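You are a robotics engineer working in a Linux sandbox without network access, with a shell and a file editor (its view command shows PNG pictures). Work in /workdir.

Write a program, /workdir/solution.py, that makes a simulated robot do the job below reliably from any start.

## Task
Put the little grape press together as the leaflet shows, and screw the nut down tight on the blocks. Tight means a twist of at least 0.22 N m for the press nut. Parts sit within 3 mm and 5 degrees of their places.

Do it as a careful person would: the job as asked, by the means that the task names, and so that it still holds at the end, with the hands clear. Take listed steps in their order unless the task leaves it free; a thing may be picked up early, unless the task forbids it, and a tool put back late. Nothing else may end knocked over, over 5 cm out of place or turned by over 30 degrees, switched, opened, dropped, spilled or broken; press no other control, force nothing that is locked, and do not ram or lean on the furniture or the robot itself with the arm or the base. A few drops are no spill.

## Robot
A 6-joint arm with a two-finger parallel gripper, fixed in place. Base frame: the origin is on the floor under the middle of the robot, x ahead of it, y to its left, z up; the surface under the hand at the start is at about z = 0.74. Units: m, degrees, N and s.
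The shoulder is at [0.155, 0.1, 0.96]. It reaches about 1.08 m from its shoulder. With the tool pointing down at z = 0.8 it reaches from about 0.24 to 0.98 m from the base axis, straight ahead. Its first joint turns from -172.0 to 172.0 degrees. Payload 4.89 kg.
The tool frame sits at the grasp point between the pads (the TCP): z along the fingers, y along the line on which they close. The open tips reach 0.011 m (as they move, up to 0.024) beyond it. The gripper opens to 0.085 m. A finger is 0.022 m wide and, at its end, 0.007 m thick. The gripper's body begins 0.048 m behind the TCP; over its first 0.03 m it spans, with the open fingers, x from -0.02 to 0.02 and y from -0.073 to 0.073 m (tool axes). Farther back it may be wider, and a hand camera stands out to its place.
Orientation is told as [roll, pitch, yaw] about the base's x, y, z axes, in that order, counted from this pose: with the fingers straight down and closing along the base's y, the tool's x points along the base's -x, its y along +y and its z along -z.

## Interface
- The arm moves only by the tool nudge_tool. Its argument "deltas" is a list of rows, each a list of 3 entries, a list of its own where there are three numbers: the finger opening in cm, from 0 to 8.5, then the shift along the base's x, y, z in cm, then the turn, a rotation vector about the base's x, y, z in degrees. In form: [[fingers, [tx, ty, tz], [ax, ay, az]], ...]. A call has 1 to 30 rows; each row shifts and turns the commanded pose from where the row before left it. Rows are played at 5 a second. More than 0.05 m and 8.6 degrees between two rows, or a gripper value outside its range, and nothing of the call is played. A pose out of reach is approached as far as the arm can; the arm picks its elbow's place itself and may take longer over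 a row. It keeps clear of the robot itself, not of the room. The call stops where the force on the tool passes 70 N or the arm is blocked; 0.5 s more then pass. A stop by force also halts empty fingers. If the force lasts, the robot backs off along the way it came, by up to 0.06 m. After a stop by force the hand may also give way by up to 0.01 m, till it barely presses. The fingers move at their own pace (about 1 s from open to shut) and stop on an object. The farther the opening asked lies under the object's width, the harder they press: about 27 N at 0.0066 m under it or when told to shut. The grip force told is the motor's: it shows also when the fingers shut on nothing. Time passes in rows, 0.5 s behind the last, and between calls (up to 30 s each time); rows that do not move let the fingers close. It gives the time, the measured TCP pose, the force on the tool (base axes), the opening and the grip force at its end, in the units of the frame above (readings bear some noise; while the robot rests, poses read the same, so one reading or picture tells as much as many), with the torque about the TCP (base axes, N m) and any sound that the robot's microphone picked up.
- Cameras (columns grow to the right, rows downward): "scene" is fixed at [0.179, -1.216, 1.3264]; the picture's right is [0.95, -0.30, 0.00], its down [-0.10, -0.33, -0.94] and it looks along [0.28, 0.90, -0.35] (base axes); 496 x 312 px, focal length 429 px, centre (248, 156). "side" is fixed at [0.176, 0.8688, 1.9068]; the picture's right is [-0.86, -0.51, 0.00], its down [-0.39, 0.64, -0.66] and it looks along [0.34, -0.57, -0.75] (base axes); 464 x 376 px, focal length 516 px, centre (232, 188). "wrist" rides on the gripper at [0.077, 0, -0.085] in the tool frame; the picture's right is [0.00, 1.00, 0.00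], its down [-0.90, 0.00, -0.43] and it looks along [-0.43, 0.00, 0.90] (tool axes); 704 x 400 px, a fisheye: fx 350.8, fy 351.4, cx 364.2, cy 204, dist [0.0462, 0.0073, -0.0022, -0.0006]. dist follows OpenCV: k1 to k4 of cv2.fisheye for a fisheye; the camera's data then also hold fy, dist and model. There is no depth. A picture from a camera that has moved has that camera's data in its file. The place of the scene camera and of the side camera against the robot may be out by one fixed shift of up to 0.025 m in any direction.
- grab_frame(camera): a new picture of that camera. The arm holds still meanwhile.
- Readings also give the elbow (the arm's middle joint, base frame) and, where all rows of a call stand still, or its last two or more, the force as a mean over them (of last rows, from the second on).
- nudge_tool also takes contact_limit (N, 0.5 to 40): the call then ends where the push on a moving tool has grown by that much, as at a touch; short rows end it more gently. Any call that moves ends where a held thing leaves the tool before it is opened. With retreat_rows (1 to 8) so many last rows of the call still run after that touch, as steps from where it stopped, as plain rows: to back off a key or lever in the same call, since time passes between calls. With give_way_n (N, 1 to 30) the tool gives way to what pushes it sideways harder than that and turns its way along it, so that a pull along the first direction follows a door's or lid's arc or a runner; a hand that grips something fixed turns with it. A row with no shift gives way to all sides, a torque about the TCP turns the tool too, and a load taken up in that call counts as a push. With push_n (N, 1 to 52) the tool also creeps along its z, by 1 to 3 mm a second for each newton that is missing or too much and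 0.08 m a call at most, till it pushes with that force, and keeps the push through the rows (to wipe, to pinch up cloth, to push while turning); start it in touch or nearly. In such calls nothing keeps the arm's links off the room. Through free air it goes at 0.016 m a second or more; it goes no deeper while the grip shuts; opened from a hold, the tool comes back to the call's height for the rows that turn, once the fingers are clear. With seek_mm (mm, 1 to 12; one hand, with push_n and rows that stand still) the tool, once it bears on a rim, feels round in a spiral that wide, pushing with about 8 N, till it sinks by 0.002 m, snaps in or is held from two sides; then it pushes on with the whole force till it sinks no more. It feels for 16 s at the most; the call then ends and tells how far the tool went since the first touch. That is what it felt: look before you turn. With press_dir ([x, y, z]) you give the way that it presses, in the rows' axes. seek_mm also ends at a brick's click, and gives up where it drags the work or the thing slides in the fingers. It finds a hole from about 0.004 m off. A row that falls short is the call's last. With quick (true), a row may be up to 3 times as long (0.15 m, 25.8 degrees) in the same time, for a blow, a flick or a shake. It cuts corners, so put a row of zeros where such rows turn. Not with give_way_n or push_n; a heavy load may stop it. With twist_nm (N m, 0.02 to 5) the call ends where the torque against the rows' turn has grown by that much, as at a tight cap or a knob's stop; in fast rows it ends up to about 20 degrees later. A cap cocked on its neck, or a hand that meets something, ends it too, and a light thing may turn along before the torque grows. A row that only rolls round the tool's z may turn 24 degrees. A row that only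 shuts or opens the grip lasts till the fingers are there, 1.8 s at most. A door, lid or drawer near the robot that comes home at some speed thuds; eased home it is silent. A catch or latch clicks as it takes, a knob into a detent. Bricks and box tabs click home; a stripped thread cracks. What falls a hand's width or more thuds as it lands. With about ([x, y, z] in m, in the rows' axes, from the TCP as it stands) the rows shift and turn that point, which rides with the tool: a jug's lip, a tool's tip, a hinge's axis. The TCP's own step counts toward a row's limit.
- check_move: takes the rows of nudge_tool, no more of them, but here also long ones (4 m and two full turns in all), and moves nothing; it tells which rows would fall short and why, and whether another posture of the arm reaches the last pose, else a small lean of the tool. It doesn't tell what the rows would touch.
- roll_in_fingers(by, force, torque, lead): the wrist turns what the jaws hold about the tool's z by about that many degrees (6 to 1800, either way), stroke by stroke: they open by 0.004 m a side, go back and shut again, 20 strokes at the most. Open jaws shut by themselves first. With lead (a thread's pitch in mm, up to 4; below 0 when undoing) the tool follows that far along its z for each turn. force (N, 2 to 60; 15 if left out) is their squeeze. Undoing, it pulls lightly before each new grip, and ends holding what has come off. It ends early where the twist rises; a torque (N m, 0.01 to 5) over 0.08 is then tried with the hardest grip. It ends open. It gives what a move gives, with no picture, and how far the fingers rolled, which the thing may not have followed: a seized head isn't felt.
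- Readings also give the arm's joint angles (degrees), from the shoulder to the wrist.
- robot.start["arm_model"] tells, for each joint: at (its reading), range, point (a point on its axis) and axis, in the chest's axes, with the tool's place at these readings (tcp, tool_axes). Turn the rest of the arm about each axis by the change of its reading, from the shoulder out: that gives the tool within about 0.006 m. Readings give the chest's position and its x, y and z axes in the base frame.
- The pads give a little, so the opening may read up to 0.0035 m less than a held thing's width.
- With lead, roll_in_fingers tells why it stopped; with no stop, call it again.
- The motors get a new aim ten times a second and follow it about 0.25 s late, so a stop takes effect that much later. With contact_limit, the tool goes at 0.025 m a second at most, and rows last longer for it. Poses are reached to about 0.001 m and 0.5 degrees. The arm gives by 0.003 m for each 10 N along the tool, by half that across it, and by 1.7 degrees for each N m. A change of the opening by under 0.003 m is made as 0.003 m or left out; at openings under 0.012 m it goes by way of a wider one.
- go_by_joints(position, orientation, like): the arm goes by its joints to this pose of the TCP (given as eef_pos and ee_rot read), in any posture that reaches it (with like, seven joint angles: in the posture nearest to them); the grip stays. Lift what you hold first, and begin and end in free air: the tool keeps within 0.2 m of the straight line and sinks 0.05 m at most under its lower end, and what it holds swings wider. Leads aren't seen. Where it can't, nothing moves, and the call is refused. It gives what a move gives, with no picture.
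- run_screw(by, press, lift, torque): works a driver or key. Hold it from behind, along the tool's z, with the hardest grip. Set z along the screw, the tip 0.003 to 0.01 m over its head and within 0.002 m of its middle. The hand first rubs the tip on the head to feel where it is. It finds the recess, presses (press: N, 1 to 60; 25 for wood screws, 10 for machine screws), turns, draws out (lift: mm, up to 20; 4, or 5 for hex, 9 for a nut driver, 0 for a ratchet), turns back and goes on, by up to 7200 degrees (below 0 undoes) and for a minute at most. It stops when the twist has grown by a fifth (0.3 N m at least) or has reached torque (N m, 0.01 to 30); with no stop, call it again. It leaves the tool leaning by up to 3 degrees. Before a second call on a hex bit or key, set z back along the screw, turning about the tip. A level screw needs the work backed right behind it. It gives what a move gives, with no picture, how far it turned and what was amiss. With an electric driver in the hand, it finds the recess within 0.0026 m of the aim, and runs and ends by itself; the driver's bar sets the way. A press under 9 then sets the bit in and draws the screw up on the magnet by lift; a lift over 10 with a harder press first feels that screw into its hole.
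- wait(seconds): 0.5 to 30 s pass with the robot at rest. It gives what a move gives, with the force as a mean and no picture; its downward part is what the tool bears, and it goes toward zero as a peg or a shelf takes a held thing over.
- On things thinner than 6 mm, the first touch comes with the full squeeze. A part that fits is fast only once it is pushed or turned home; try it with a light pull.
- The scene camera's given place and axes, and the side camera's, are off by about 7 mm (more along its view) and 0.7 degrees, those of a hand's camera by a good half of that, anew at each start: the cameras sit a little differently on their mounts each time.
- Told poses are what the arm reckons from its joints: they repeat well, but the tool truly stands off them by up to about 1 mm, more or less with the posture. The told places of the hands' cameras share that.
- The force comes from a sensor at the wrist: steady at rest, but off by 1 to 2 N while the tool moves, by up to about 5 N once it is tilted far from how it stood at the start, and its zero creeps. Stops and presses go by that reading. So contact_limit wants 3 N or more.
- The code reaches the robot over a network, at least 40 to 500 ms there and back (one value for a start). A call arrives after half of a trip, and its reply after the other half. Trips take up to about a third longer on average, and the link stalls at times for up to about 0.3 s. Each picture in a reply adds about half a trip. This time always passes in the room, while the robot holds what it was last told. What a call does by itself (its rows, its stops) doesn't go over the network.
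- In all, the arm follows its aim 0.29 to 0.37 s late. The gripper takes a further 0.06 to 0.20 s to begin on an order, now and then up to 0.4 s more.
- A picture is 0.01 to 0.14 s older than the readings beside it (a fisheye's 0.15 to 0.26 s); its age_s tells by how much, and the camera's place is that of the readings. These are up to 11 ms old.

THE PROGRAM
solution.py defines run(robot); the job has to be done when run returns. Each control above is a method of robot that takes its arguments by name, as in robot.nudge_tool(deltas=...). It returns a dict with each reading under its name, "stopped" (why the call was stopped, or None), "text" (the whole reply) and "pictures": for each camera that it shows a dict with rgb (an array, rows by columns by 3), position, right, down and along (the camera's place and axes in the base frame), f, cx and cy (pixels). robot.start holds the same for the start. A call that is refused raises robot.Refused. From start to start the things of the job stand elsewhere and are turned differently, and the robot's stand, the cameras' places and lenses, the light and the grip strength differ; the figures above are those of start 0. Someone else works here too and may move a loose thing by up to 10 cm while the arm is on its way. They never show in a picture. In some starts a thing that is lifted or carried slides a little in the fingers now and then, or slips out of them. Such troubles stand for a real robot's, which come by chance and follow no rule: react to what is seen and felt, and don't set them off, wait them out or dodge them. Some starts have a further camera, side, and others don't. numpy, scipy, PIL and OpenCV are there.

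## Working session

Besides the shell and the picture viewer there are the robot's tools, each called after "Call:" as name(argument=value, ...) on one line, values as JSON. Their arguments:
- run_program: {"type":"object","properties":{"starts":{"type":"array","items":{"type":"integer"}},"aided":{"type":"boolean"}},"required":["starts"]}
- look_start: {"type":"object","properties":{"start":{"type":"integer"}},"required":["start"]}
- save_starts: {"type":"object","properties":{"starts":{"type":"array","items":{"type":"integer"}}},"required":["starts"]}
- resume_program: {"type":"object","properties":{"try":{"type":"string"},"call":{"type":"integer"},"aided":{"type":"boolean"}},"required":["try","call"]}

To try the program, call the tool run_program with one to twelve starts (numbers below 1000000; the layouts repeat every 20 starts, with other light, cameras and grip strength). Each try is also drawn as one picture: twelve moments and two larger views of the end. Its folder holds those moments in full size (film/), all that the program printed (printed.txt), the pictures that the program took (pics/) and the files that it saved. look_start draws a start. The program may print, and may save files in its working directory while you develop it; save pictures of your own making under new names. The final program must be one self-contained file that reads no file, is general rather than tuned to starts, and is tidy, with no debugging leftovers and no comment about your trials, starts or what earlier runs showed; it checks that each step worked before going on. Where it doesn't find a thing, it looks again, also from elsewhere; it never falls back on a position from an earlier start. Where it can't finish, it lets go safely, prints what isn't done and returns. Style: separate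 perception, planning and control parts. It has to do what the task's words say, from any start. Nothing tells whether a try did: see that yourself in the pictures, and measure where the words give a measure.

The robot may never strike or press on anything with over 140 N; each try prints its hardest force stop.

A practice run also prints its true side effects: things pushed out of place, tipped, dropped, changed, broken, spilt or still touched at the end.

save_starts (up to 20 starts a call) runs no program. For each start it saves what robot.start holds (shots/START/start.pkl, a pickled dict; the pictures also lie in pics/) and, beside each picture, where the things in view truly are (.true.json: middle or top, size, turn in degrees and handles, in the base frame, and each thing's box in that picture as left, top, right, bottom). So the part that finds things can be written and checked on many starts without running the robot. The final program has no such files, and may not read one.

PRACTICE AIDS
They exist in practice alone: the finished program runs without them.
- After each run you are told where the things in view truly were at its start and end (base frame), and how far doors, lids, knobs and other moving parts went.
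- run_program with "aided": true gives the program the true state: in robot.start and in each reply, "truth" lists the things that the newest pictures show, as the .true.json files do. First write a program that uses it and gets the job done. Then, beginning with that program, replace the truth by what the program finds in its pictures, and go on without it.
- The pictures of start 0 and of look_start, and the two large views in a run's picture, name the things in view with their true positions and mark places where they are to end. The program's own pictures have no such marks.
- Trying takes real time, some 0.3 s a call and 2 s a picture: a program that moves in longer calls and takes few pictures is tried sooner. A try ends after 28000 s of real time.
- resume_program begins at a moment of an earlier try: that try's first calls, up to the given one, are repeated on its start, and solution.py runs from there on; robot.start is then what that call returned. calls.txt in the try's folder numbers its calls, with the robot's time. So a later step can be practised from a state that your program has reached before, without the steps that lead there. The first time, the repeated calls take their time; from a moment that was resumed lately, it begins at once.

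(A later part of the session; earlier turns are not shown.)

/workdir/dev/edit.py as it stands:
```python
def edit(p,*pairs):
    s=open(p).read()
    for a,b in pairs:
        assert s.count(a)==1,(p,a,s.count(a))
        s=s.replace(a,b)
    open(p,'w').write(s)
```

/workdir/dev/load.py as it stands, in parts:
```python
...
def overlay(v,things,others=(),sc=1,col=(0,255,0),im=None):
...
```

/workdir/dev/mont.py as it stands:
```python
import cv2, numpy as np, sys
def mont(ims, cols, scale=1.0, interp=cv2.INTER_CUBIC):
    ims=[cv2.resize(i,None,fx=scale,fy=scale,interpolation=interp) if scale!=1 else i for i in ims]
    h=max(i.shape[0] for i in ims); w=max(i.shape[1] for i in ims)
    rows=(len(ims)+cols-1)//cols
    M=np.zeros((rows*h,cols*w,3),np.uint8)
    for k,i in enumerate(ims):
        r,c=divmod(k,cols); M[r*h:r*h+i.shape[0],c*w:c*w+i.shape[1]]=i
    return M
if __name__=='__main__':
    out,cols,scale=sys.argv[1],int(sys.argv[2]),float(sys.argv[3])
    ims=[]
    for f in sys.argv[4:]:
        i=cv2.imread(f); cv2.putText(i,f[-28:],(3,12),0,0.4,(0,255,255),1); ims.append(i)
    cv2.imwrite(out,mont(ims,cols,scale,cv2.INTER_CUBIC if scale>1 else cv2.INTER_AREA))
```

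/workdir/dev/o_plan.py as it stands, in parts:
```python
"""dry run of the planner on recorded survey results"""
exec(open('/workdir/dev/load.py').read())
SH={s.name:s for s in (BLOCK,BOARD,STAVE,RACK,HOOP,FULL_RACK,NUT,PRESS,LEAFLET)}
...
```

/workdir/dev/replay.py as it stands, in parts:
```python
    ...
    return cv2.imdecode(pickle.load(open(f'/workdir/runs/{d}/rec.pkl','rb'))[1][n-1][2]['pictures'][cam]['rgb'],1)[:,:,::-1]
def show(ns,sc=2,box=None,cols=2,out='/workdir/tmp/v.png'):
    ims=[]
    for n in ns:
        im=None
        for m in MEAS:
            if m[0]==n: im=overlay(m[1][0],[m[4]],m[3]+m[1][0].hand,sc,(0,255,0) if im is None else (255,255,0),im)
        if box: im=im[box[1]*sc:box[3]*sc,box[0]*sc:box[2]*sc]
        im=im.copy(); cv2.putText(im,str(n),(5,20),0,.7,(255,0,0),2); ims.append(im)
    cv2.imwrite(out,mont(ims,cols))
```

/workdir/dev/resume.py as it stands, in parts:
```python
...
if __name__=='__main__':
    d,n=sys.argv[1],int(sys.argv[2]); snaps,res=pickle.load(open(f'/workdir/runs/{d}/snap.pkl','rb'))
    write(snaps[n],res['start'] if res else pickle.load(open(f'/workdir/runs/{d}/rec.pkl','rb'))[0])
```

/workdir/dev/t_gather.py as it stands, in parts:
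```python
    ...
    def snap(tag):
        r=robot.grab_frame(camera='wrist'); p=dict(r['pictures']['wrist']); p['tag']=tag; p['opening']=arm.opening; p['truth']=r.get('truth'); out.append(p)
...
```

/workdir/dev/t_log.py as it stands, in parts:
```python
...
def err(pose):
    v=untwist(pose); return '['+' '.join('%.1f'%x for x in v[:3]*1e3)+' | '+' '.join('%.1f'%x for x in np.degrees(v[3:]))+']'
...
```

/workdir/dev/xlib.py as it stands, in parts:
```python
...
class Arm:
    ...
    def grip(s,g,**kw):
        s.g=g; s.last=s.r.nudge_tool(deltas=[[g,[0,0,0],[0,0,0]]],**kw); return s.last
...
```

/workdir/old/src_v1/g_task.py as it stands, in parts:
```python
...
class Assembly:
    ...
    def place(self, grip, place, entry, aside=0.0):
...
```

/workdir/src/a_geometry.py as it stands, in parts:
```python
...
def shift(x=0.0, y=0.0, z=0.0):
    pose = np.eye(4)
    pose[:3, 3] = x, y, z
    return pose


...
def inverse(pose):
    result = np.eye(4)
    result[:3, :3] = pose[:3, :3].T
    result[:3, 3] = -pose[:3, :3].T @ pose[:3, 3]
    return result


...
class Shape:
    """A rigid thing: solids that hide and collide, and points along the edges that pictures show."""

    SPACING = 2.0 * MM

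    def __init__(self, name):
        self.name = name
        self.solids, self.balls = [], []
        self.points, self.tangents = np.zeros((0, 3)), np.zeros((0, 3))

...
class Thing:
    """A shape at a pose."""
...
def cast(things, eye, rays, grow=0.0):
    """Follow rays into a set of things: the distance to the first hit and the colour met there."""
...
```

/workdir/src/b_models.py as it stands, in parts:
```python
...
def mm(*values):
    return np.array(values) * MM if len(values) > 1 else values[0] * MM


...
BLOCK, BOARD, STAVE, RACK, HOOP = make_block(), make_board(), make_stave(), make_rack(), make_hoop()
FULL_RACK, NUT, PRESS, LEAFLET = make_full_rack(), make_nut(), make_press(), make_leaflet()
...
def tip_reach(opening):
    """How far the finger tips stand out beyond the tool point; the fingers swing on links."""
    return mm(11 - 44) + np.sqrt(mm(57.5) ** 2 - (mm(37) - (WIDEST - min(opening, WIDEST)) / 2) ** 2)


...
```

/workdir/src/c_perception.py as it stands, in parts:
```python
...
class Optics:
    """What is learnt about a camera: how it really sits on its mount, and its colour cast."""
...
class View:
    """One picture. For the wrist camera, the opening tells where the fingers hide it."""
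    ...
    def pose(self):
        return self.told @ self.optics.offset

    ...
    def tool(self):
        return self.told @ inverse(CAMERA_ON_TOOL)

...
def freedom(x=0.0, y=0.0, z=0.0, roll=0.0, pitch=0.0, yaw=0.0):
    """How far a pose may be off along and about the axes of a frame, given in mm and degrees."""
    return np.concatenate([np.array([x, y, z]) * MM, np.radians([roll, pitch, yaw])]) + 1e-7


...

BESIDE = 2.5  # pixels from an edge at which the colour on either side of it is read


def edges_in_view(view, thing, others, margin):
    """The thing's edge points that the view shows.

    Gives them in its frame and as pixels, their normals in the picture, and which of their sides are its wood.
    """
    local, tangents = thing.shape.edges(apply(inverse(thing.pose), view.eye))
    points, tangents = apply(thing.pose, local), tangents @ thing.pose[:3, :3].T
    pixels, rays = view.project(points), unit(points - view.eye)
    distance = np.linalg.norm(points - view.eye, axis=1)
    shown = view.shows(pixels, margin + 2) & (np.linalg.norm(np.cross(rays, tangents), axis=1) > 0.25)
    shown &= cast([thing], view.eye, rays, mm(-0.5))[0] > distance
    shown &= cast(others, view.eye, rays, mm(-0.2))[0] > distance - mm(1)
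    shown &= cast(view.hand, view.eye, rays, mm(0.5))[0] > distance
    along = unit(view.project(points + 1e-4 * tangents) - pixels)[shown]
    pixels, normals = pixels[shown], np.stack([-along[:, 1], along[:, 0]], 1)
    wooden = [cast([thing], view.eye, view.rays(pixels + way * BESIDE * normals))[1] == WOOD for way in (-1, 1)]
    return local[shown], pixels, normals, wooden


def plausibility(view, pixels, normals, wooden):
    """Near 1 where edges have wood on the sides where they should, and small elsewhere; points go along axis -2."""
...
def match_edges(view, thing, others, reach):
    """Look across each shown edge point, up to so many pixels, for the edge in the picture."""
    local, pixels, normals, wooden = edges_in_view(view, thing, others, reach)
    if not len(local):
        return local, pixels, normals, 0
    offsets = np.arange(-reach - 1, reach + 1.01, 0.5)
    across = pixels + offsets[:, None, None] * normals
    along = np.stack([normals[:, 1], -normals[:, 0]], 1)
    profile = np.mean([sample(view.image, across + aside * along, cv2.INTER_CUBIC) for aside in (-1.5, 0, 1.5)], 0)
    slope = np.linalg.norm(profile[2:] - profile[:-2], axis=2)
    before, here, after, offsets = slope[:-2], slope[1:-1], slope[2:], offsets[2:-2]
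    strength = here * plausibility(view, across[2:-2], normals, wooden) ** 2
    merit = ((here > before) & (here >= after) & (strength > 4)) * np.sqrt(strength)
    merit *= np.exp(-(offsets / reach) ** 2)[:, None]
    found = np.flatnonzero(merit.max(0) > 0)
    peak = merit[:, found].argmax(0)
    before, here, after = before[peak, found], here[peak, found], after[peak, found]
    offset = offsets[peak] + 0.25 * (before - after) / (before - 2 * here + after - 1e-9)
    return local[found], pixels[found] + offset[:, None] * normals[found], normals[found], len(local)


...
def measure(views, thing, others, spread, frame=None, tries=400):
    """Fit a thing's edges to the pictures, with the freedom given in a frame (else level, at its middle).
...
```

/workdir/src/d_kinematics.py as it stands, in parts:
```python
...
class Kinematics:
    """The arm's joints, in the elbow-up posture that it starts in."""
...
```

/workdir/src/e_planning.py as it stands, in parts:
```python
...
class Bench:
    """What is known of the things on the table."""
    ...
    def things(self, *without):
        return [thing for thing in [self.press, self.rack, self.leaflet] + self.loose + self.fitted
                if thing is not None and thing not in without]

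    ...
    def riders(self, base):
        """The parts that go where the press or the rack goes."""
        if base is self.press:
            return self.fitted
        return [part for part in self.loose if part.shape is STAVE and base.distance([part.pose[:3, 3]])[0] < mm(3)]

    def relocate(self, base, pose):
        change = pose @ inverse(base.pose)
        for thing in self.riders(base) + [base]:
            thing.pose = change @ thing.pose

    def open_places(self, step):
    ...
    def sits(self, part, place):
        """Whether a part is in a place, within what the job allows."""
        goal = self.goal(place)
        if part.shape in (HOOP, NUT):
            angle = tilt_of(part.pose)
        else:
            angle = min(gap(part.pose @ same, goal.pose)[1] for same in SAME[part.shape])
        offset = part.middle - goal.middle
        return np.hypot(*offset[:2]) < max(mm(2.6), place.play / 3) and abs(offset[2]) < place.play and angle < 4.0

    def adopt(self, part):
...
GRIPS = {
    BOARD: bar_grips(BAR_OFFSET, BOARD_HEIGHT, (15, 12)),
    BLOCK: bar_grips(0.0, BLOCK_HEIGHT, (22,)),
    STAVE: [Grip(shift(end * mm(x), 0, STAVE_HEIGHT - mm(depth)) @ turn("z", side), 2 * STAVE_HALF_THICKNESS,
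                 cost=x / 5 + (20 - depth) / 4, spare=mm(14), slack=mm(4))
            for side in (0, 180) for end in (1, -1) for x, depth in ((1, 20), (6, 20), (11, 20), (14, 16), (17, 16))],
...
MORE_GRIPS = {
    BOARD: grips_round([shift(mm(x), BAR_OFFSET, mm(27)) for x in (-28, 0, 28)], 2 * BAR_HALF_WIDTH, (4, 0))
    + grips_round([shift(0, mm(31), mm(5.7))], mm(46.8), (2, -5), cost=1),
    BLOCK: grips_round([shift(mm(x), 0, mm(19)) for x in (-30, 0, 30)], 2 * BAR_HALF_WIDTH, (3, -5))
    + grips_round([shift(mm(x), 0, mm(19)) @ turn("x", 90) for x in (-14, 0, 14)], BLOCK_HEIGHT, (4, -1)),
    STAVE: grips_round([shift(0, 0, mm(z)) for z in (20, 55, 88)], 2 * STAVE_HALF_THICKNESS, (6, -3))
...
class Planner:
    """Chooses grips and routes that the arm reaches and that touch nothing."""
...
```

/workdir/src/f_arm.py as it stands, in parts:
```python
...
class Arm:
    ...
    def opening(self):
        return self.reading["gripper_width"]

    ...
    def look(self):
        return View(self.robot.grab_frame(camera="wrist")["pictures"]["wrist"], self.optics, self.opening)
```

Call:
run_program(starts=[3], aided=true)

```text
start 3: the program ran to its end; ended at 1298 s after 520 calls; force stops 0; side effects: none; picture: runs/017_start3/film.png
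truly, at the start (base frame, m): grape press middle [0.729, 0.006, 0.827], turned 4.0 degrees; half board middle [0.526, -0.214, 0.758], turned -173.0 degrees; half board middle [0.5, -0.43, 0.758], turned -35.0 degrees; notched block middle [0.457, -0.023, 0.759], turned 106.0 degrees; notched block middle [0.485, -0.319, 0.759], turned 18.0 degrees; notched block middle [0.817, -0.26, 0.759], turned -125.0 degrees; notched block middle [0.625, -0.396, 0.759], turned -74.0 degrees; oak stave middle [0.462, 0.286, 0.798], turned -93.0 degrees; oak stave middle [0.46, 0.234, 0.798], turned -93.0 degrees; oak stave middle [0.457, 0.182, 0.798], turned -93.0 degrees; oak stave middle [0.507, 0.284, 0.798], turned -93.0 degrees; oak stave middle [0.505, 0.232, 0.798], turned -93.0 degrees; oak stave middle [0.502, 0.18, 0.798], turned -93.0 degrees; oak stave middle [0.552, 0.281, 0.798], turned -93.0 degrees; oak stave middle [0.549, 0.229, 0.798], turned -93.0 degrees; oak stave middle [0.547, 0.177, 0.798], turned -93.0 degrees
truly, at the end (base frame, m): grape press middle [0.729, 0.006, 0.827], turned 4.0 degrees; half board middle [0.731, -0.012, 0.803], turned -177.0 degrees; half board middle [0.727, 0.05, 0.803], turned 4.0 degrees; notched block middle [0.508, 0.028, 0.759], turned 0.0 degrees; notched block middle [0.489, -0.091, 0.759], turned -30.0 degrees; notched block middle [0.488, -0.252, 0.759], turned -60.0 degrees; notched block middle [0.529, -0.432, 0.759], turned -60.0 degrees; oak stave middle [0.462, 0.286, 0.798], turned -93.0 degrees; oak stave middle [0.46, 0.234, 0.798], turned -93.0 degrees; oak stave middle [0.457, 0.182, 0.798], turned -93.0 degrees; oak stave middle [0.507, 0.284, 0.798], turned -93.0 degrees; oak stave middle [0.504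, 0.232, 0.798], turned -93.0 degrees; oak stave middle [0.501, 0.18, 0.798], turned 87.0 degrees; oak stave middle [0.552, 0.281, 0.798], turned -93.0 degrees; oak stave middle [0.549, 0.229, 0.798], turned -93.0 degrees; oak stave middle [0.675, -0.017, 0.835], turned 124.0 degrees
Trouble: the press is not where it was.
Trouble: the stave may not have stayed in its place.
Trouble: the press is not where it was.
Trouble: the press is not where it was.
Trouble: the press is not where it was.
Trouble: the press is not where it was.
Trouble: the block is not between the fingers.
Trouble: the press is not where it was.
Trouble: the press is not where it was.
Trouble: the press is not where it was.
Trouble: the press is not where it was.
Trouble: the press is not where it was.
Trouble: the press is not where it was.
Not done: 4 x block not fitted; 8 x stave not fitted; 1 x hoop not fitted; 1 x nut not fitted; the nut is not screwed tight.
```

```bash
cd /workdir && grep -v confidence runs/017_start3/log.txt | cut -c1-190 | head -150
```

```text
 35 calibrated 5 0.953 [0.729, 0.02, 0.74] 3.43 [-0.004, -0.0011, -0.0019, 0.001, 0.0002, 0.0007]
 35 surveyed True []
 35 plan half board press 0 [-20.0 28.0 24.0 | -23.5 -0.0 178.5] [0.0 0.0 45.0 | 0.0 0.0 180.0]
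 37   confirm half board 0.803 [-0.4 0.2 -0.7 | 0.0 0.0 -2.7]
 39   confirm half board 0.697 [-0.3 0.4 0.3 | 0.0 0.0 0.0]
 40   shut 0.0179 32.5 [-0.6 -0.2 -0.1 | -0.0 -0.2 0.1]
 43   hold 0.731 [0.3 -0.0 -0.3 | 0.0 0.1 -0.0]
 43     base 0.957 [0.1 0.3 0.5 | 0.0 0.0 0.1] off [0.1 5.2 45.1 | -0.1 -0.3 -0.3]
 45   hold 0.811 [0.5 -0.0 -0.1 | 0.0 0.0 0.0]
 45     base 0.956 [0.0 -0.2 0.3 | 0.0 0.0 -0.0] off [0.3 -1.3 24.7 | -0.1 -0.2 -0.3]
 46   touch [0.3 -0.1 -0.8 | -0.1 -0.1 -0.2] [-0.6, 0.0, 1.3]
 47   hold 0.627 [0.5 -0.1 -0.0 | 0.1 0.0 -0.0]
 47     base 0.91 [0.2 -0.2 -0.1 | 0.0 0.0 -0.0] off [0.1 -0.5 -0.8 | -0.1 -0.2 -0.3]
 50   left 0.797 [0.4 -0.7 0.2 | 0.0 0.0 -0.2]
 50 plan half board press 0 [20.0 28.0 24.0 | 0.0 15.0 0.0] [0.0 0.0 45.0 | 0.0 0.0 0.0]
 52   confirm half board 0.842 [1.3 0.8 -0.5 | 0.0 0.0 4.7]
 54   confirm half board 0.756 [0.4 -0.2 0.0 | 0.0 0.0 0.2]
 55   shut 0.0179 32.9 [-0.4 -0.5 0.1 | 0.0 0.2 -0.1]
 59   hold 0.69 [0.3 0.0 -0.5 | -0.0 0.2 0.0]
 59     base 0.935 [-0.2 0.1 -0.5 | 0.0 0.0 -0.0] off [0.1 6.3 45.6 | 0.1 -0.1 -0.2]
 61   hold 0.77 [0.3 0.0 -0.4 | -0.0 0.2 -0.0]
 61     base 0.951 [-0.1 -0.3 0.1 | 0.0 0.0 -0.0] off [0.8 0.4 24.8 | 0.1 -0.1 -0.2]
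 62   touch [-0.0 -0.3 0.1 | -0.2 0.2 -0.0] [0.1, 0.0, 0.6]
 63   hold 0.752 [-0.8 -0.0 1.8 | -0.0 1.2 -0.0]
 63     base 0.888 [0.2 0.2 -0.1 | 0.0 0.0 -0.0] off [0.3 -0.3 -2.2 | -0.1 1.3 -0.1]
 65   hold 0.797 [0.4 0.1 0.0 | -0.0 0.0 -0.0]
 65     base 0.937 [-0.1 0.1 -0.1 | 0.0 0.0 -0.0] off [0.3 0.6 26.6 | -0.1 -1.1 -0.1]
 66   touch [0.2 -0.3 -0.6 | 0.0 -0.1 0.1] [-0.4, 0.0, 0.9]
 67   hold 0.612 [0.4 0.0 0.0 | -0.0 0.0 -0.0]
 67     base 0.894 [-0.1 -0.0 -0.0 | 0.0 0.0 0.0] off [0.3 -0.1 -0.8 | 0.1 0.0 -0.1]
 70   left 0.738 [0.1 -0.0 0.4 | 0.0 0.0 -0.1]
 70 plan block press 0 [-20.0 0.0 16.0 | -23.5 -0.0 178.5] [-28.0 0.0 75.0 | 0.0 0.0 90.0]
 72   confirm block 0.79 [0.3 0.6 0.2 | 0.0 0.0 -4.5]
 74   confirm block 0.728 [-0.1 -0.2 0.1 | 0.0 0.0 -0.0]
 75   shut 0.0179 33.2 [0.3 0.0 -0.1 | 0.2 -0.2 -0.0]
 78   hold 0.75 [0.3 -0.1 -0.4 | -0.0 -0.4 -0.1]
 78     base 0.914 [-0.0 -0.3 0.5 | 0.0 0.0 -0.0] off [0.6 0.8 30.7 | 0.1 0.4 0.2]
 80   hold 0.726 [0.3 -0.1 -0.4 | -0.0 -0.5 -0.1]
 80     base 0.93 [0.1 -0.1 -0.0 | 0.0 0.0 -0.0] off [-0.1 -0.2 10.9 | 0.3 0.0 -0.3]
 81   touch [-0.1 -0.1 0.3 | -0.1 -0.1 -0.1] [0.0, -0.1, 0.7]
 82   hold 0.75 [0.3 -0.1 -0.4 | -0.0 -0.5 -0.1]
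 82     base 0.923 [0.0 -0.1 0.2 | 0.0 0.0 -0.0] off [0.1 -0.2 0.1 | -0.1 -0.2 -0.3]
 85   left 0.805 [0.6 0.1 0.3 | 0.0 0.0 -0.3]
 85 plan block press 0 [-20.0 0.0 16.0 | -23.5 -0.0 178.5] [28.0 0.0 75.0 | 0.0 0.0 90.0]
 87   confirm block 0.82 [-0.5 -0.6 0.5 | 0.0 0.0 -5.0]
 89   confirm block 0.758 [-0.3 0.5 -0.0 | 0.0 0.0 -0.2]
 90   shut 0.0179 32.5 [0.1 -0.2 0.3 | -0.1 0.2 0.4]
 93   hold 0.734 [0.1 -0.0 -0.2 | -0.0 0.3 0.0]
 93     base 0.97 [0.1 0.3 -0.8 | 0.0 0.0 0.0] off [-0.1 0.2 32.2 | 0.3 -0.3 -0.2]
 95   hold 0.75 [0.1 -0.1 -0.2 | -0.0 0.3 0.1]
 95     base 0.975 [-0.1 0.1 0.1 | 0.0 0.0 -0.0] off [-0.1 -0.0 10.5 | 0.3 -0.3 -0.3]
 96   touch [0.3 0.5 0.7 | -0.3 -0.1 -0.2] [0.2, -0.7, 0.5]
 97   hold 0.736 [0.1 -0.1 -0.2 | -0.0 0.3 0.1]
 97     base 0.962 [-0.3 -0.4 0.2 | 0.0 0.0 0.0] off [0.5 0.2 0.4 | -0.3 -0.1 -0.3]
100   left 0.823 [0.7 -0.0 0.4 | 0.0 0.0 -0.0]
100 plan block press 0 [20.0 0.0 16.0 | 0.0 15.0 0.0] [0.0 28.0 107.0 | 0.0 0.0 0.0]
102   confirm block 0.86 [-0.3 0.4 0.1 | 0.0 0.0 -1.7]
104   confirm block 0.72 [0.0 -0.4 -0.5 | 0.0 0.0 -0.1]
105   shut 0.0179 33 [0.5 0.4 0.7 | -0.5 -0.1 0.2]
108   hold 0.815 [1.3 -0.0 0.3 | -0.0 -0.1 0.1]
108     base 0.967 [0.3 0.5 -0.2 | 0.0 0.0 -0.1] off [-0.1 -1.0 31.5 | 0.2 -0.2 0.1]
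110   hold 0.758 [1.3 -0.1 0.2 | -0.0 -0.0 0.1]
110     base 0.961 [-0.1 0.1 0.2 | 0.0 0.0 0.0] off [0.7 0.2 10.8 | 0.2 -0.2 -0.0]
111   touch [0.3 -0.1 0.1 | 0.1 0.1 0.1] [0.0, -0.2, 0.8]
112   hold 0.782 [1.3 -0.1 0.2 | -0.0 -0.1 0.1]
112     base 0.963 [-0.1 -0.2 -0.0 | 0.0 0.0 0.0] off [0.8 0.0 0.2 | 0.2 0.1 -0.1]
115   left 0.854 [0.6 0.5 0.1 | 0.0 0.0 -0.2]
115 plan block press 0 [20.0 0.0 16.0 | 0.0 15.0 0.0] [0.0 -28.0 107.0 | 0.0 0.0 0.0]
117   confirm block 0.822 [1.4 0.0 0.1 | 0.0 0.0 -4.5]
119   confirm block 0.758 [0.2 -0.3 0.4 | 0.0 0.0 0.1]
120   shut 0.0179 32.4 [0.5 0.2 -0.5 | 0.1 -0.0 -0.2]
124   hold 0.685 [0.4 -0.0 -1.0 | -0.0 0.2 -0.1]
124     base 0.954 [0.0 0.0 0.2 | 0.0 0.0 -0.0] off [-0.1 -0.3 31.1 | -0.2 0.1 -0.2]
126   hold 0.661 [0.4 -0.0 -1.1 | 0.0 0.2 -0.1]
126     base 0.953 [0.2 0.2 0.2 | 0.0 0.0 0.0] off [0.1 -0.2 10.9 | -0.2 0.1 -0.2]
127   touch [-0.3 -0.3 0.2 | -0.2 0.1 -0.0] [-0.3, -0.1, 1.0]
128   hold 0.677 [0.4 -0.0 -1.0 | 0.0 0.2 -0.1]
128     base 0.904 [0.0 -0.0 -0.3 | 0.0 0.0 -0.0] off [0.1 -0.3 0.3 | -0.1 0.2 -0.1]
131   left 0.814 [-0.2 0.0 -0.3 | 0.1 0.1 -0.3]
131 plan stave press 0 [17.0 0.0 84.0 | 0.0 0.0 180.0] [-56.3 -32.5 45.0 | 0.0 0.0 120.0]
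133   confirm stave 0.633 [1.2 1.1 -0.2 | 0.0 0.0 -0.4]
135   confirm stave 0.678 [-0.8 -1.4 -0.3 | 0.0 0.0 1.2]
136   shut 0.0099 33 [-0.7 1.0 0.5 | 0.3 0.1 -1.1]
140   hold 0.661 [-0.6 0.0 0.8 | -0.0 0.5 0.0]
140     base 0.952 [-0.2 -0.2 0.2 | 0.0 0.0 -0.1] off [1.5 22.2 44.0 | 0.3 -0.5 0.0]
142   hold 0.776 [-0.6 -0.0 0.8 | -0.0 0.6 0.0]
142     base 0.926 [-0.0 -0.2 -0.1 | 0.0 0.0 0.0] off [-0.2 -0.1 24.7 | -0.2 -0.0 -0.0]
143   touch [-0.9 -0.4 -1.2 | -0.2 0.1 0.2] [0.2, 0.1, 0.7]
144   hold 0.886 [-0.2 -0.0 0.2 | -0.0 1.5 0.0]
144     base 0.931 [0.1 0.0 -0.0 | 0.0 0.0 0.1] off [1.4 -0.2 -1.2 | -0.2 -1.0 -0.1]
147   left 0.867 [0.1 -0.3 -0.3 | -0.2 -0.2 -0.2]
147 plan stave press 0 [-17.0 0.0 84.0 | 0.0 0.0 180.0] [56.3 -32.5 45.0 | -0.0 -0.0 -120.0]
149   confirm stave 0.667 [1.6 0.7 0.2 | 0.0 0.0 0.4]
151   confirm stave 0.724 [-0.4 -1.0 -0.0 | 0.0 0.0 0.4]
152   shut 0.0099 32.3 [-0.3 1.5 0.0 | -0.1 -0.1 -0.4]
156   hold 0.597 [-0.1 0.0 0.9 | -0.0 0.1 -0.0]
156     base 0.97 [-0.3 0.2 0.0 | 0.0 0.0 -0.0] off [0.4 21.8 43.6 | -0.2 -0.0 -0.2]
158   hold 0.761 [-0.1 0.0 0.9 | -0.0 0.1 0.0]
158     base 0.91 [-0.2 -0.0 0.0 | 0.0 0.0 0.0] off [0.0 0.5 25.4 | -0.2 -0.0 -0.2]
159   touch [-0.0 0.0 -1.2 | -0.1 -0.1 -0.1] [-0.1, -0.2, 1.6]
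160   hold 0.684 [-1.1 -0.0 2.6 | 0.0 2.1 -0.0]
160     base 0.934 [0.2 0.4 -0.2 | 0.0 0.0 -0.0] off [1.9 0.1 -2.0 | -0.2 -2.1 -0.2]
162   hold 0.736 [-0.5 0.0 1.5 | 0.0 0.4 -0.0]
162     base 0.917 [-0.2 0.7 -1.0 | 0.0 0.0 0.0] off [-1.9 0.5 26.4 | -0.1 1.6 -0.2]
163   touch [0.7 0.3 17.6 | 0.0 -0.1 -0.1] [-0.2, 0.1, 0.3]
164   seek [1.0 1.1 -1.2 | -0.1 0.3 0.2] None
165   hold 0.638 [-0.4 0.0 0.9 | 0.0 3.5 -0.0]
165     base 0.811 [-0.4 0.8 -1.8 | 0.0 0.0 0.1] off [5.9 1.9 1.7 | -0.2 -2.8 -0.0]
167   hold 0.662 [-0.6 0.0 0.5 | -0.0 -0.2 0.0]
167     base 0.38 [-0.1 3.4 -0.3 | 0.0 0.0 0.0] off [-1.0 1.1 21.3 | -0.2 3.6 -0.8]
167 TROUBLE the press is not where it was [0.729, 0.008, 0.838]
171   hold 0.747 [-1.4 0.1 1.3 | 0.0 0.3 0.1]
171     base 0.86 [-0.2 -0.1 -0.2 | 0.0 0.0 0.0] off [0.8 0.5 41.9 | 0.2 -0.5 0.0]
173   hold 0.849 [-3.5 0.1 3.4 | 0.0 -1.2 0.1]
173     base 0.833 [-0.2 0.0 0.1 | 0.0 0.0 0.0] off [-3.4 -0.3 19.5 | -0.1 1.4 0.0]
174   touch [0.3 -0.1 -4.3 | 0.2 -0.2 0.2] [-0.2, 0.0, 1.2]
175   hold 0.685 [-3.5 0.1 3.5 | 0.0 -1.2 0.1]
175     base 0.867 [-0.3 0.1 -0.0 | 0.0 0.0 0.0] off [0.9 0.0 -4.4 | 0.2 -0.3 -0.1]
177   hold 0.852 [-3.4 0.1 3.4 | 0.0 -1.2 0.2]
177     base 0.86 [0.2 0.1 -0.1 | 0.0 0.0 -0.0] off [0.4 0.7 23.2 | 0.3 -0.2 -0.1]
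178   touch [-0.1 -0.1 -3.9 | 0.2 -0.2 0.1] [0.1, 0.1, 0.7]
179   hold 0.768 [-2.7 0.2 2.1 | 0.1 -2.9 0.2]
179     base 0.823 [-0.1 0.1 0.1 | 0.0 0.0 0.0] off [-1.7 0.1 -3.4 | 0.3 1.4 -0.1]
182   left 0.641 [3.1 -0.7 -0.8 | 0.0 0.0 -0.7]
182 TROUBLE the stave may not have stayed in its place [0.547, 0.178, 0.797]
194     refind rack 0.756 [0.3 -0.2 -0.1 | 0.0 0.0 0.0]
194     check stave 0.747 [-0.1 0.1 0.1 | 0.0 0.0 1.5]
194     check stave 0.762 [-0.1 -0.1 -0.0 | 0.0 0.0 0.3]
194     check stave 0.77 [0.2 0.1 -0.1 | 0.0 0.0 0.0]
194     check stave 0.606 [-0.3 -0.2 -0.1 | 0.0 0.0 1.7]
194     check stave 0.694 [0.3 -0.4 -0.3 | 0.0 0.0 -0.2]
194     check stave 0.672 [0.0 -0.1 0.0 | 0.0 0.0 0.5]
194     check stave 0.729 [-0.2 -0.2 -0.0 | 0.0 0.0 1.6]
194     check stave 0.726 [3.5 -0.2 -0.2 | 0.0 0.0 0.4]
194 plan stave press 0 [-11.0 0.0 80.0 | 0.0 0.0 180.0] [56.3 -32.5 45.0 | -0.0 -0.0 -120.0]
196   confirm stave 0.795 [-0.4 -0.8 -0.6 | 0.0 0.0 -0.4]
198   confirm stave 0.714 [0.5 1.1 0.7 | 0.0 0.0 -0.3]
199   shut 0.0099 33.1 [0.0 -0.6 -0.6 | -0.0 -0.4 0.3]
203   hold 0.812 [0.4 0.0 0.3 | 0.0 0.4 0.0]
203     base 0.288 [-2.9 -0.8 -0.9 | 0.0 0.0 0.4] off [-1.6 26.8 44.1 | -0.1 -0.8 -0.8]
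203 TROUBLE the press is not where it was [0.729, 0.008, 0.838]
207   hold 0.781 [0.0 0.0 1.0 | 0.0 1.7 0.0]
207     base 0.884 [-0.4 -0.2 0.0 | 0.0 0.0 -0.1] off [2.1 -0.2 42.3 | -0.1 -1.5 -0.1]
209   hold 0.746 [-0.0 -0.0 1.0 | 0.0 1.7 0.0]
209     base 0.851 [-0.0 0.1 -0.0 | 0.0 0.0 0.0] off [0.3 0.4 22.9 | 0.2 -0.1 -0.1]
210   touch [-0.3 0.5 -0.7 | 0.2 -0.0 0.1] [0.0, 0.2, 1.1]
211   hold 0.833 [-1.4 -0.0 2.4 | 0.0 1.1 -0.0]
211     base 0.785 [-0.1 0.1 0.1 | 0.0 0.0 0.0] off [-2.2 0.5 -2.5 | 0.2 0.5 -0.1]
214   left 0.723 [-1.1 0.2 0.4 | 0.0 0.0 1.1]
226     refind press 0.275 [-16.4 -3.4 -0.3 | 0.0 0.0 4.1]
```

```bash
cd /workdir && cat > dev/state.py <<'E'
"""Recorded tries: the program's state before a call, and that call's picture"""
exec(open('/workdir/dev/load.py').read())
import types
SHAPES={s.name:s for s in (BLOCK,BOARD,STAVE,RACK,HOOP,FULL_RACK,NUT,PRESS,LEAFLET)}
ALLGRIPS=[g for d in (GRIPS,MORE_GRIPS) for v in d.values() for g in v]
def unpack(x):
    if isinstance(x,list): return [unpack(y) for y in x]
    if isinstance(x,tuple) and x[0]=='T': return Thing(SHAPES[x[1]],x[2])
    if isinstance(x,tuple) and x[0]=='A': return np.array(x[1])
    return x
@functools.lru_cache(maxsize=3)
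def record(d):
    return pickle.load(open(f'/workdir/runs/{d}/rec.pkl','rb'))+pickle.load(open(f'/workdir/runs/{d}/snap.pkl','rb'))
def state(d,n,after=False):
    """n as in log.txt: the number of calls made"""
    start,calls,snaps,res=record(d); s=snaps[n if after else n-1]; b=Bench()
    for k,v in s['bench'].items(): setattr(b,k,unpack(v))
    b.ground=b.ground.astype(np.float32); o=Optics(); o.offset=np.array(s['offset']); o.grey=np.array(s['grey'],np.float32)
    S=types.SimpleNamespace(bench=b,optics=o,held=unpack(s['held']),grip=None if s['grip'] is None else ALLGRIPS[s['grip']],view=None,reply=calls[n-1][2])
    S.planner=Planner(Kinematics(res['start'] if res else start),b); S.view=view_at(d,n,o)
    return S
def view_at(d,n,o):
    start,calls,_,_=record(d)
    if calls[n-1][0]!='grab_frame': return None
    w=next((c[2]['gripper_width'] for c in calls[:n][::-1] if 'gripper_width' in c[2]),start['gripper_width']); p=calls[n-1][2]['pictures']['wrist']
    return View(dict(p,rgb=cv2.imdecode(p['rgb'],1)),o,w)
def looks(d,lo=1,hi=10**9): return [n+1 for n,c in enumerate(record(d)[1]) if c[0]=='grab_frame' and lo<=n+1<=hi]
def save(ims,cols=2,scale=1.0): cv2.imwrite('/workdir/tmp/v.png',mont(ims,cols,scale,cv2.INTER_AREA))
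def label(im,t): im=im.copy(); cv2.putText(im,str(t),(5,20),0,.7,(255,0,0),2); return im
E
cat > tmp/q.py <<'E'
exec(open('/workdir/dev/state.py').read())
d='017_start3'
for n in (43,110,140,156,160,162,165,167,203): print(n,np.linalg.det(state(d,n).bench.press.pose)-1)
ims=[]
for n,ref in ((158,158),(160,160),(173,156)):
    S=state(d,n); A=state(d,n,True); v=S.view
    H=state(d,ref).held
    im=overlay(v,[Thing(STAVE,v.tool@H.pose)],v.hand,4,(0,255,0)); im=overlay(v,[Thing(STAVE,v.tool@A.held.pose)],v.hand,4,(255,0,0),im)
    ims.append(label(im[90*4:340*4,310*4:420*4],n))
save(ims,3)
E
rm -f tmp/v.png; python3 tmp/q.py
```

```text
43 4.884981308350689e-15
110 7.173386951109251e-08
140 1.7431481530216786e-05
156 0.0004707566704573729
160 0.004244796829969255
162 0.012788521874313341
165 0.03885829601345914
167 0.12116346429881197
203 0.12116346429881197
```

View /workdir/tmp/v.png

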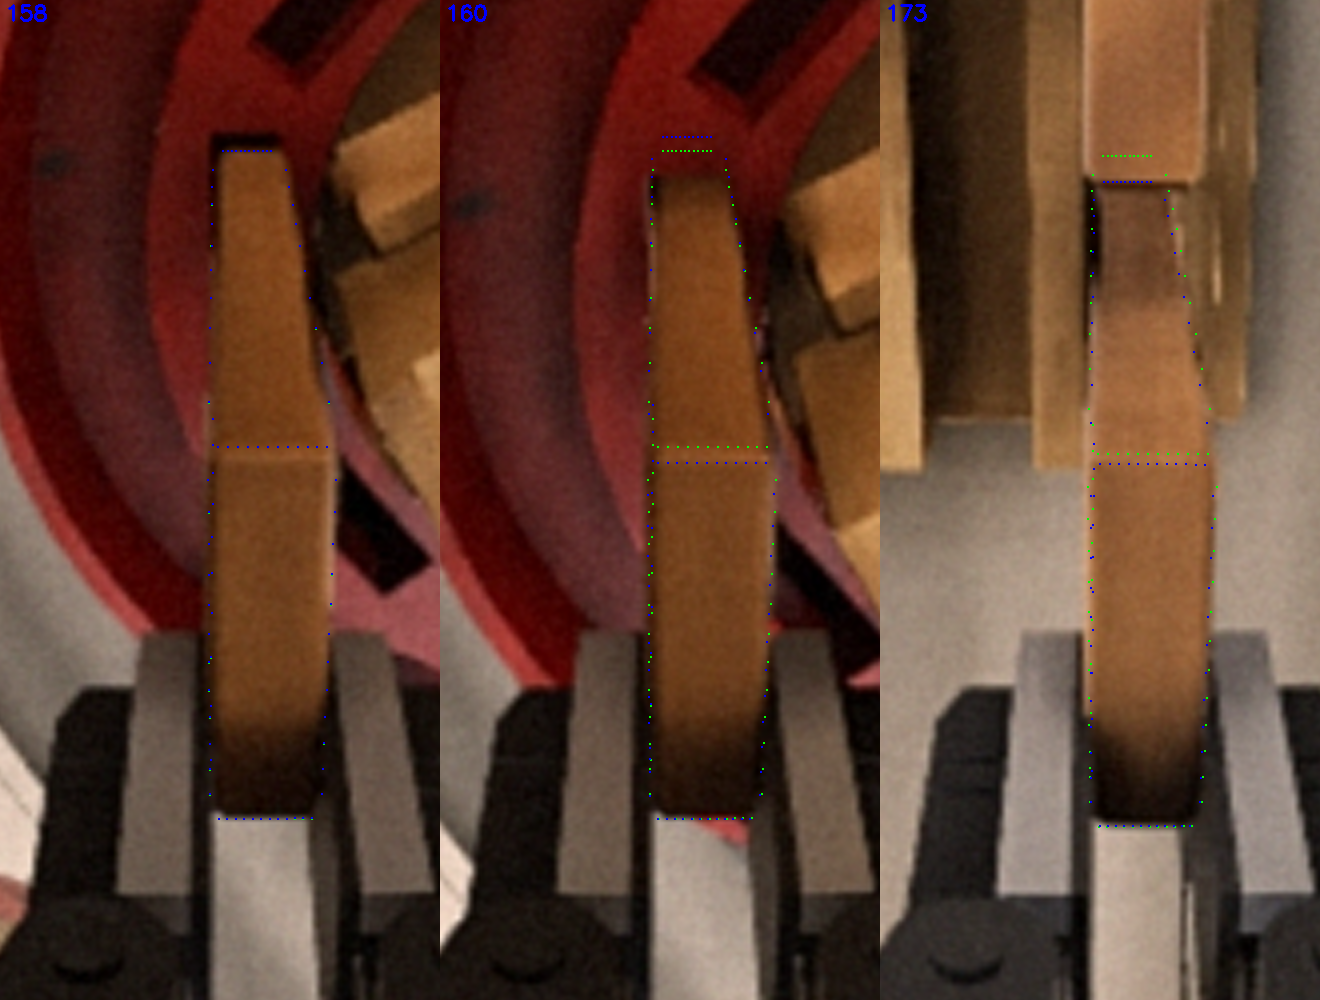

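```bash
cd /workdir && cat > tmp/e.py <<'E'
import sys; sys.path.insert(0,'dev')
from edit import edit
edit('src/e_planning.py',
('''        change = pose @ inverse(base.pose)
        for thing in self.riders(base) + [base]:
            thing.pose = change @ thing.pose
''','''        for part in self.riders(base):
            part.pose = pose @ np.linalg.inv(base.pose) @ part.pose
        base.pose = pose
'''),
('''        return np.hypot(*offset[:2]) < max(mm(2.6), place.play / 3) and abs(offset[2]) < place.play and angle < 4.0
''','''        return np.hypot(*offset[:2]) < max(mm(2.6), place.play / 3) and -mm(2) < offset[2] + place.play < 2 * place.play and angle < 4.0
'''))
edit('src/c_perception.py',
('''    shown &= cast(others, view.eye, rays, mm(-0.2))[0] > distance - mm(1)
''','''    shown &= cast(others, view.eye, rays, mm(-0.2))[0] > distance - mm(1)
    shown &= cast(others, view.eye, rays, mm(0.8))[0] > distance - mm(12)
'''),
('''    offsets = np.arange(-reach - 1, reach + 1.01, 0.5)
''','''    offsets = np.arange(-reach - 3, reach + 3.01, 0.5)
'''),
('''    before, here, after, offsets = slope[:-2], slope[1:-1], slope[2:], offsets[2:-2]
    strength = here * plausibility(view, across[2:-2], normals, wooden) ** 2
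''','''    # Between two faces the rounded edge often shines as a ridge, whose two flanks are merged into one.
    rounding = ROUNDING * view.focal[0] / np.linalg.norm(thing.middle - view.eye)
    slope = np.where(wooden[0] & wooden[1], ndimage.gaussian_filter1d(slope, 2 * rounding, axis=0), slope)[4:-4]
    before, here, after, offsets = slope[:-2], slope[1:-1], slope[2:], offsets[6:-6]
    strength = here * plausibility(view, across[6:-6], normals, wooden) ** 2
'''),
('''BESIDE = 2.5  # pixels from an edge at which the colour on either side of it is read
''','''BESIDE = 2.5        # pixels from an edge at which the colour on either side of it is read
ROUNDING = mm(0.8)  # the radius of the wooden parts' edges
'''))
E
python3 tmp/e.py; cat > dev/o_hold.py <<'E'
"""steady and wide in-hand fits on recorded pictures, always from the prior of the pick"""
exec(open('/workdir/dev/state.py').read())
def survey(d,hi=10**9):
    prior=None
    for n in looks(d,1,hi):
        S=state(d,n)
        if not S.held: prior=None; continue
        prior=prior or S.held; v=S.view; tips=v.tool@shift(0,0,tip_reach(S.grip.width)); part=Thing(prior.shape,v.tool@prior.pose); O=S.bench.things()
        play=freedom(0,.15,0,.1,0,.2); e=lambda f:'%.2f '%f[1]+err(inverse(tips)@f[0].pose@inverse(part.pose)@tips)
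        print(n,part.shape.name,'z%d'%((part.pose[2,3]-S.bench.level)*1e3),e(measure([v],part,O,freedom(1,0,1.2,pitch=.8)+play,tips)),'  ',*[e(measure([v],part,O,k*freedom(2,0,4,pitch=4)+play,tips,2400)) for k in (1,3)])
if __name__=='__main__': survey(sys.argv[1],*map(int,sys.argv[2:]))
E
python3 dev/o_hold.py 017_start3 212
```

```text
43 half board z90 0.72 [1.0 -0.0 -0.2 | 0.0 0.1 -0.0]    0.73 [1.0 -0.0 0.0 | 0.0 0.1 -0.0] 0.73 [1.1 -0.0 -0.3 | 0.0 -0.0 -0.0]
45 half board z69 0.73 [1.1 -0.0 -0.1 | 0.0 -0.3 -0.0]    0.70 [1.2 -0.0 -0.4 | 0.0 -0.6 -0.0] 0.70 [1.2 -0.0 -0.4 | 0.0 -0.6 -0.0]
47 half board z43 0.62 [0.8 -0.1 0.1 | 0.0 -0.8 -0.1]    0.62 [1.0 -0.1 -0.3 | 0.0 -1.3 -0.1] 0.62 [1.0 -0.1 -0.3 | 0.0 -1.4 -0.1]
59 half board z89 0.69 [0.9 0.0 -0.5 | -0.0 -0.1 0.0]    0.68 [0.9 0.0 -0.7 | -0.0 -0.3 0.0] 0.68 [0.9 -0.0 -0.7 | -0.0 -0.3 0.0]
61 half board z69 0.80 [0.8 0.0 -0.3 | -0.0 -0.2 -0.0]    0.79 [0.9 0.0 -0.5 | -0.0 -0.4 -0.0] 0.79 [0.9 0.0 -0.5 | -0.0 -0.4 -0.0]
63 half board z44 0.65 [0.4 0.0 0.3 | 0.0 -0.3 -0.0]    0.65 [0.4 0.0 0.2 | 0.0 -0.5 -0.0] 0.65 [0.4 0.0 0.2 | 0.0 -0.5 -0.0]
65 half board z71 0.81 [0.8 0.1 -0.2 | -0.0 -0.3 -0.0]    0.81 [0.9 0.1 -0.4 | -0.0 -0.5 0.0] 0.81 [0.9 0.1 -0.4 | -0.0 -0.5 0.0]
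67 half board z43 0.60 [0.4 -0.1 0.3 | 0.0 -0.3 -0.0]    0.63 [0.6 -0.0 -0.1 | 0.0 -0.7 -0.0] 0.63 [0.7 -0.0 -0.4 | 0.0 -0.9 -0.0]
78 block z105 0.66 [-0.1 -0.1 -0.2 | -0.0 -0.2 -0.1]    0.61 [-0.2 -0.1 -0.4 | -0.0 -2.6 -0.1] 0.60 [-0.4 -0.1 -0.4 | -0.0 -3.0 -0.1]
80 block z85 0.68 [-0.1 -0.1 -0.2 | -0.0 -0.3 -0.0]    0.62 [-0.1 -0.1 -0.5 | -0.0 -2.3 0.0] 0.62 [-0.1 -0.1 -0.5 | -0.0 -2.4 0.0]
82 block z75 0.69 [-0.1 -0.1 -0.2 | -0.0 -0.3 -0.1]    0.66 [-0.0 -0.1 -0.6 | -0.0 -2.1 0.0] 0.66 [-0.0 -0.1 -0.6 | -0.0 -2.2 0.0]
93 block z105 0.71 [-0.2 -0.0 -0.3 | -0.0 0.1 0.0]    0.72 [-0.1 -0.0 -0.3 | -0.0 0.1 0.0] 0.71 [-0.2 -0.0 -0.2 | -0.0 0.1 0.0]
95 block z85 0.70 [-0.2 -0.0 -0.3 | -0.0 0.0 0.1]    0.70 [-0.2 -0.0 -0.3 | -0.0 0.0 0.1] 0.70 [-0.2 -0.0 -0.3 | -0.0 0.0 0.1]
97 block z75 0.70 [-0.2 -0.0 -0.3 | -0.0 -0.1 0.1]    0.71 [-0.4 -0.0 -0.7 | -0.0 -1.1 0.1] 0.71 [-0.4 -0.0 -0.7 | -0.0 -1.2 0.1]
108 block z137 0.79 [0.7 -0.0 -0.4 | -0.0 -0.2 0.1]    0.80 [0.7 -0.0 -0.5 | -0.0 -0.2 0.1] 0.80 [0.7 -0.0 -0.5 | -0.0 -0.2 0.1]
110 block z117 0.81 [0.7 -0.0 -0.5 | -0.0 -0.2 0.1]    0.81 [0.7 -0.0 -0.5 | -0.0 -0.3 0.1] 0.80 [0.7 -0.0 -0.5 | -0.0 -0.3 0.1]
112 block z106 0.78 [0.6 -0.0 -0.4 | -0.0 -0.4 0.1]    0.77 [0.6 -0.0 -0.5 | -0.0 -0.6 0.1] 0.77 [0.6 -0.0 -0.5 | -0.0 -0.6 0.1]
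124 block z137 0.73 [-0.2 -0.0 -0.5 | -0.0 -0.3 -0.1]    0.74 [-0.3 -0.0 -0.5 | -0.0 -0.6 -0.0] 0.74 [-0.3 -0.0 -0.5 | -0.0 -0.6 -0.0]
126 block z117 0.73 [-0.2 -0.0 0.4 | -0.0 0.2 -0.1]    0.73 [-0.1 -0.0 0.4 | -0.0 0.3 -0.1] 0.70 [-0.3 -0.0 -0.5 | -0.0 -0.6 -0.1]
128 block z106 0.74 [-0.2 -0.0 -0.5 | -0.0 -0.3 -0.0]    0.73 [-0.2 -0.0 -0.5 | -0.0 -0.4 -0.0] 0.73 [-0.2 -0.0 -0.5 | -0.0 -0.4 -0.0]
140 stave z89 0.64 [0.3 0.0 0.2 | -0.0 0.3 0.0]    0.63 [0.1 0.0 0.4 | -0.0 0.4 0.0] 0.64 [-0.1 0.0 0.5 | -0.0 0.5 0.0]
142 stave z70 0.71 [0.0 -0.1 0.4 | 0.0 0.5 0.0]    0.71 [-0.4 -0.0 0.6 | 0.0 0.7 0.0] 0.70 [-0.5 -0.0 0.7 | 0.0 0.8 0.0]
144 stave z43 0.67 [0.2 0.0 0.3 | 0.0 0.2 -0.0]    0.65 [0.6 0.0 -0.3 | -0.0 1.0 -0.0] 0.63 [2.0 0.0 -1.8 | -0.0 1.8 -0.0]
156 stave z89 0.55 [0.5 -0.0 0.4 | -0.0 0.0 -0.0]    0.63 [-1.5 0.1 3.1 | -0.0 1.1 0.1] 0.64 [-1.6 0.1 3.3 | -0.0 1.1 0.1]
158 stave z71 0.63 [0.5 0.0 0.5 | -0.0 0.0 0.0]    0.68 [-1.4 -0.0 3.0 | -0.0 1.0 -0.0] 0.71 [-1.4 -0.0 3.1 | -0.0 1.0 -0.0]
160 stave z44 0.53 [0.4 -0.0 0.6 | 0.0 0.0 -0.0]    0.59 [-0.0 -0.0 1.7 | 0.0 2.3 -0.0] 0.61 [-0.2 -0.0 1.9 | 0.0 2.3 -0.0]
162 stave z71 0.67 [0.1 0.0 1.0 | 0.0 0.4 -0.0]    0.67 [-0.2 0.0 1.5 | 0.0 0.6 0.0] 0.70 [-0.2 0.0 1.5 | 0.0 0.6 0.0]
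165 stave z44 0.36 [-0.1 0.0 -0.2 | -0.0 0.0 0.0]    0.62 [-0.2 0.0 0.8 | -0.0 3.2 0.0] 0.57 [0.1 -0.0 0.6 | -0.0 3.5 0.0]
167 stave z66 0.58 [-0.4 0.0 0.6 | -0.0 -0.0 0.0]    0.58 [-0.6 0.0 0.8 | -0.0 0.0 0.0] 0.47 [0.9 0.0 -0.4 | -0.0 1.7 0.0]
171 stave z53 0.66 [-0.6 0.0 -0.2 | 0.0 0.2 0.0]    0.74 [-0.0 0.0 0.7 | 0.0 2.0 0.1] 0.74 [0.0 0.0 0.6 | 0.0 2.1 0.1]
173 stave z33 0.68 [-0.7 0.0 0.9 | 0.0 0.7 0.0]    0.75 [-0.4 0.0 1.1 | 0.0 1.7 0.0] 0.78 [-1.2 0.0 1.8 | 0.0 0.9 0.0]
175 stave z9 0.67 [-0.2 0.0 0.4 | -0.0 0.3 0.0]    0.69 [-0.1 0.0 0.4 | -0.0 0.6 0.0] 0.67 [-0.8 0.0 1.0 | 0.0 -0.2 0.0]
177 stave z37 0.75 [-0.7 0.0 1.0 | 0.0 0.8 0.0]    0.77 [0.0 0.0 0.6 | 0.0 1.9 -0.0] 0.74 [-1.6 0.0 2.0 | 0.0 0.3 0.0]
179 stave z9 0.69 [-0.0 0.0 0.1 | -0.0 0.1 0.0]    0.67 [0.1 0.0 0.1 | -0.0 0.6 0.0] 0.57 [-2.1 0.0 1.9 | 0.0 -2.0 0.0]
203 stave z88 0.64 [0.8 -0.0 0.3 | 0.0 0.5 -0.0]    0.79 [-1.3 -0.0 2.9 | -0.0 1.7 -0.0] 0.76 [-1.4 -0.0 3.0 | -0.0 1.7 -0.0]
207 stave z53 0.60 [-0.0 0.0 1.1 | 0.0 0.9 0.0]    0.86 [-1.1 0.0 2.6 | 0.0 1.5 0.0] 0.85 [-1.1 0.0 2.7 | 0.0 1.5 0.0]
209 stave z34 0.49 [-0.4 0.0 1.1 | 0.0 0.8 0.0]    0.78 [-0.4 0.0 1.9 | 0.0 1.9 0.0] 0.82 [-0.9 0.0 2.3 | 0.0 1.6 0.0]
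211 stave z10 0.52 [0.3 -0.0 0.7 | -0.0 -0.1 -0.0]    0.74 [-0.7 -0.0 2.2 | 0.0 1.8 -0.0] 0.74 [-1.4 -0.0 2.9 | 0.0 1.3 -0.0]
```

```bash
cd /workdir && cat > tmp/q.py <<'E'
exec(open('/workdir/dev/state.py').read())
d='017_start3'; ims=[]
for n,ref in ((142,140),(158,156),(203,203),(207,203)):
    S=state(d,n); v=S.view; H=state(d,ref).held
    im=overlay(v,[Thing(STAVE,v.tool@H.pose)],v.hand,4,(0,255,0))
    ims.append(label(im[120*4:360*4,325*4:405*4],n))
save(ims,4)
E
rm -f tmp/v.png; python3 tmp/q.py
```

```text
(no output)
```

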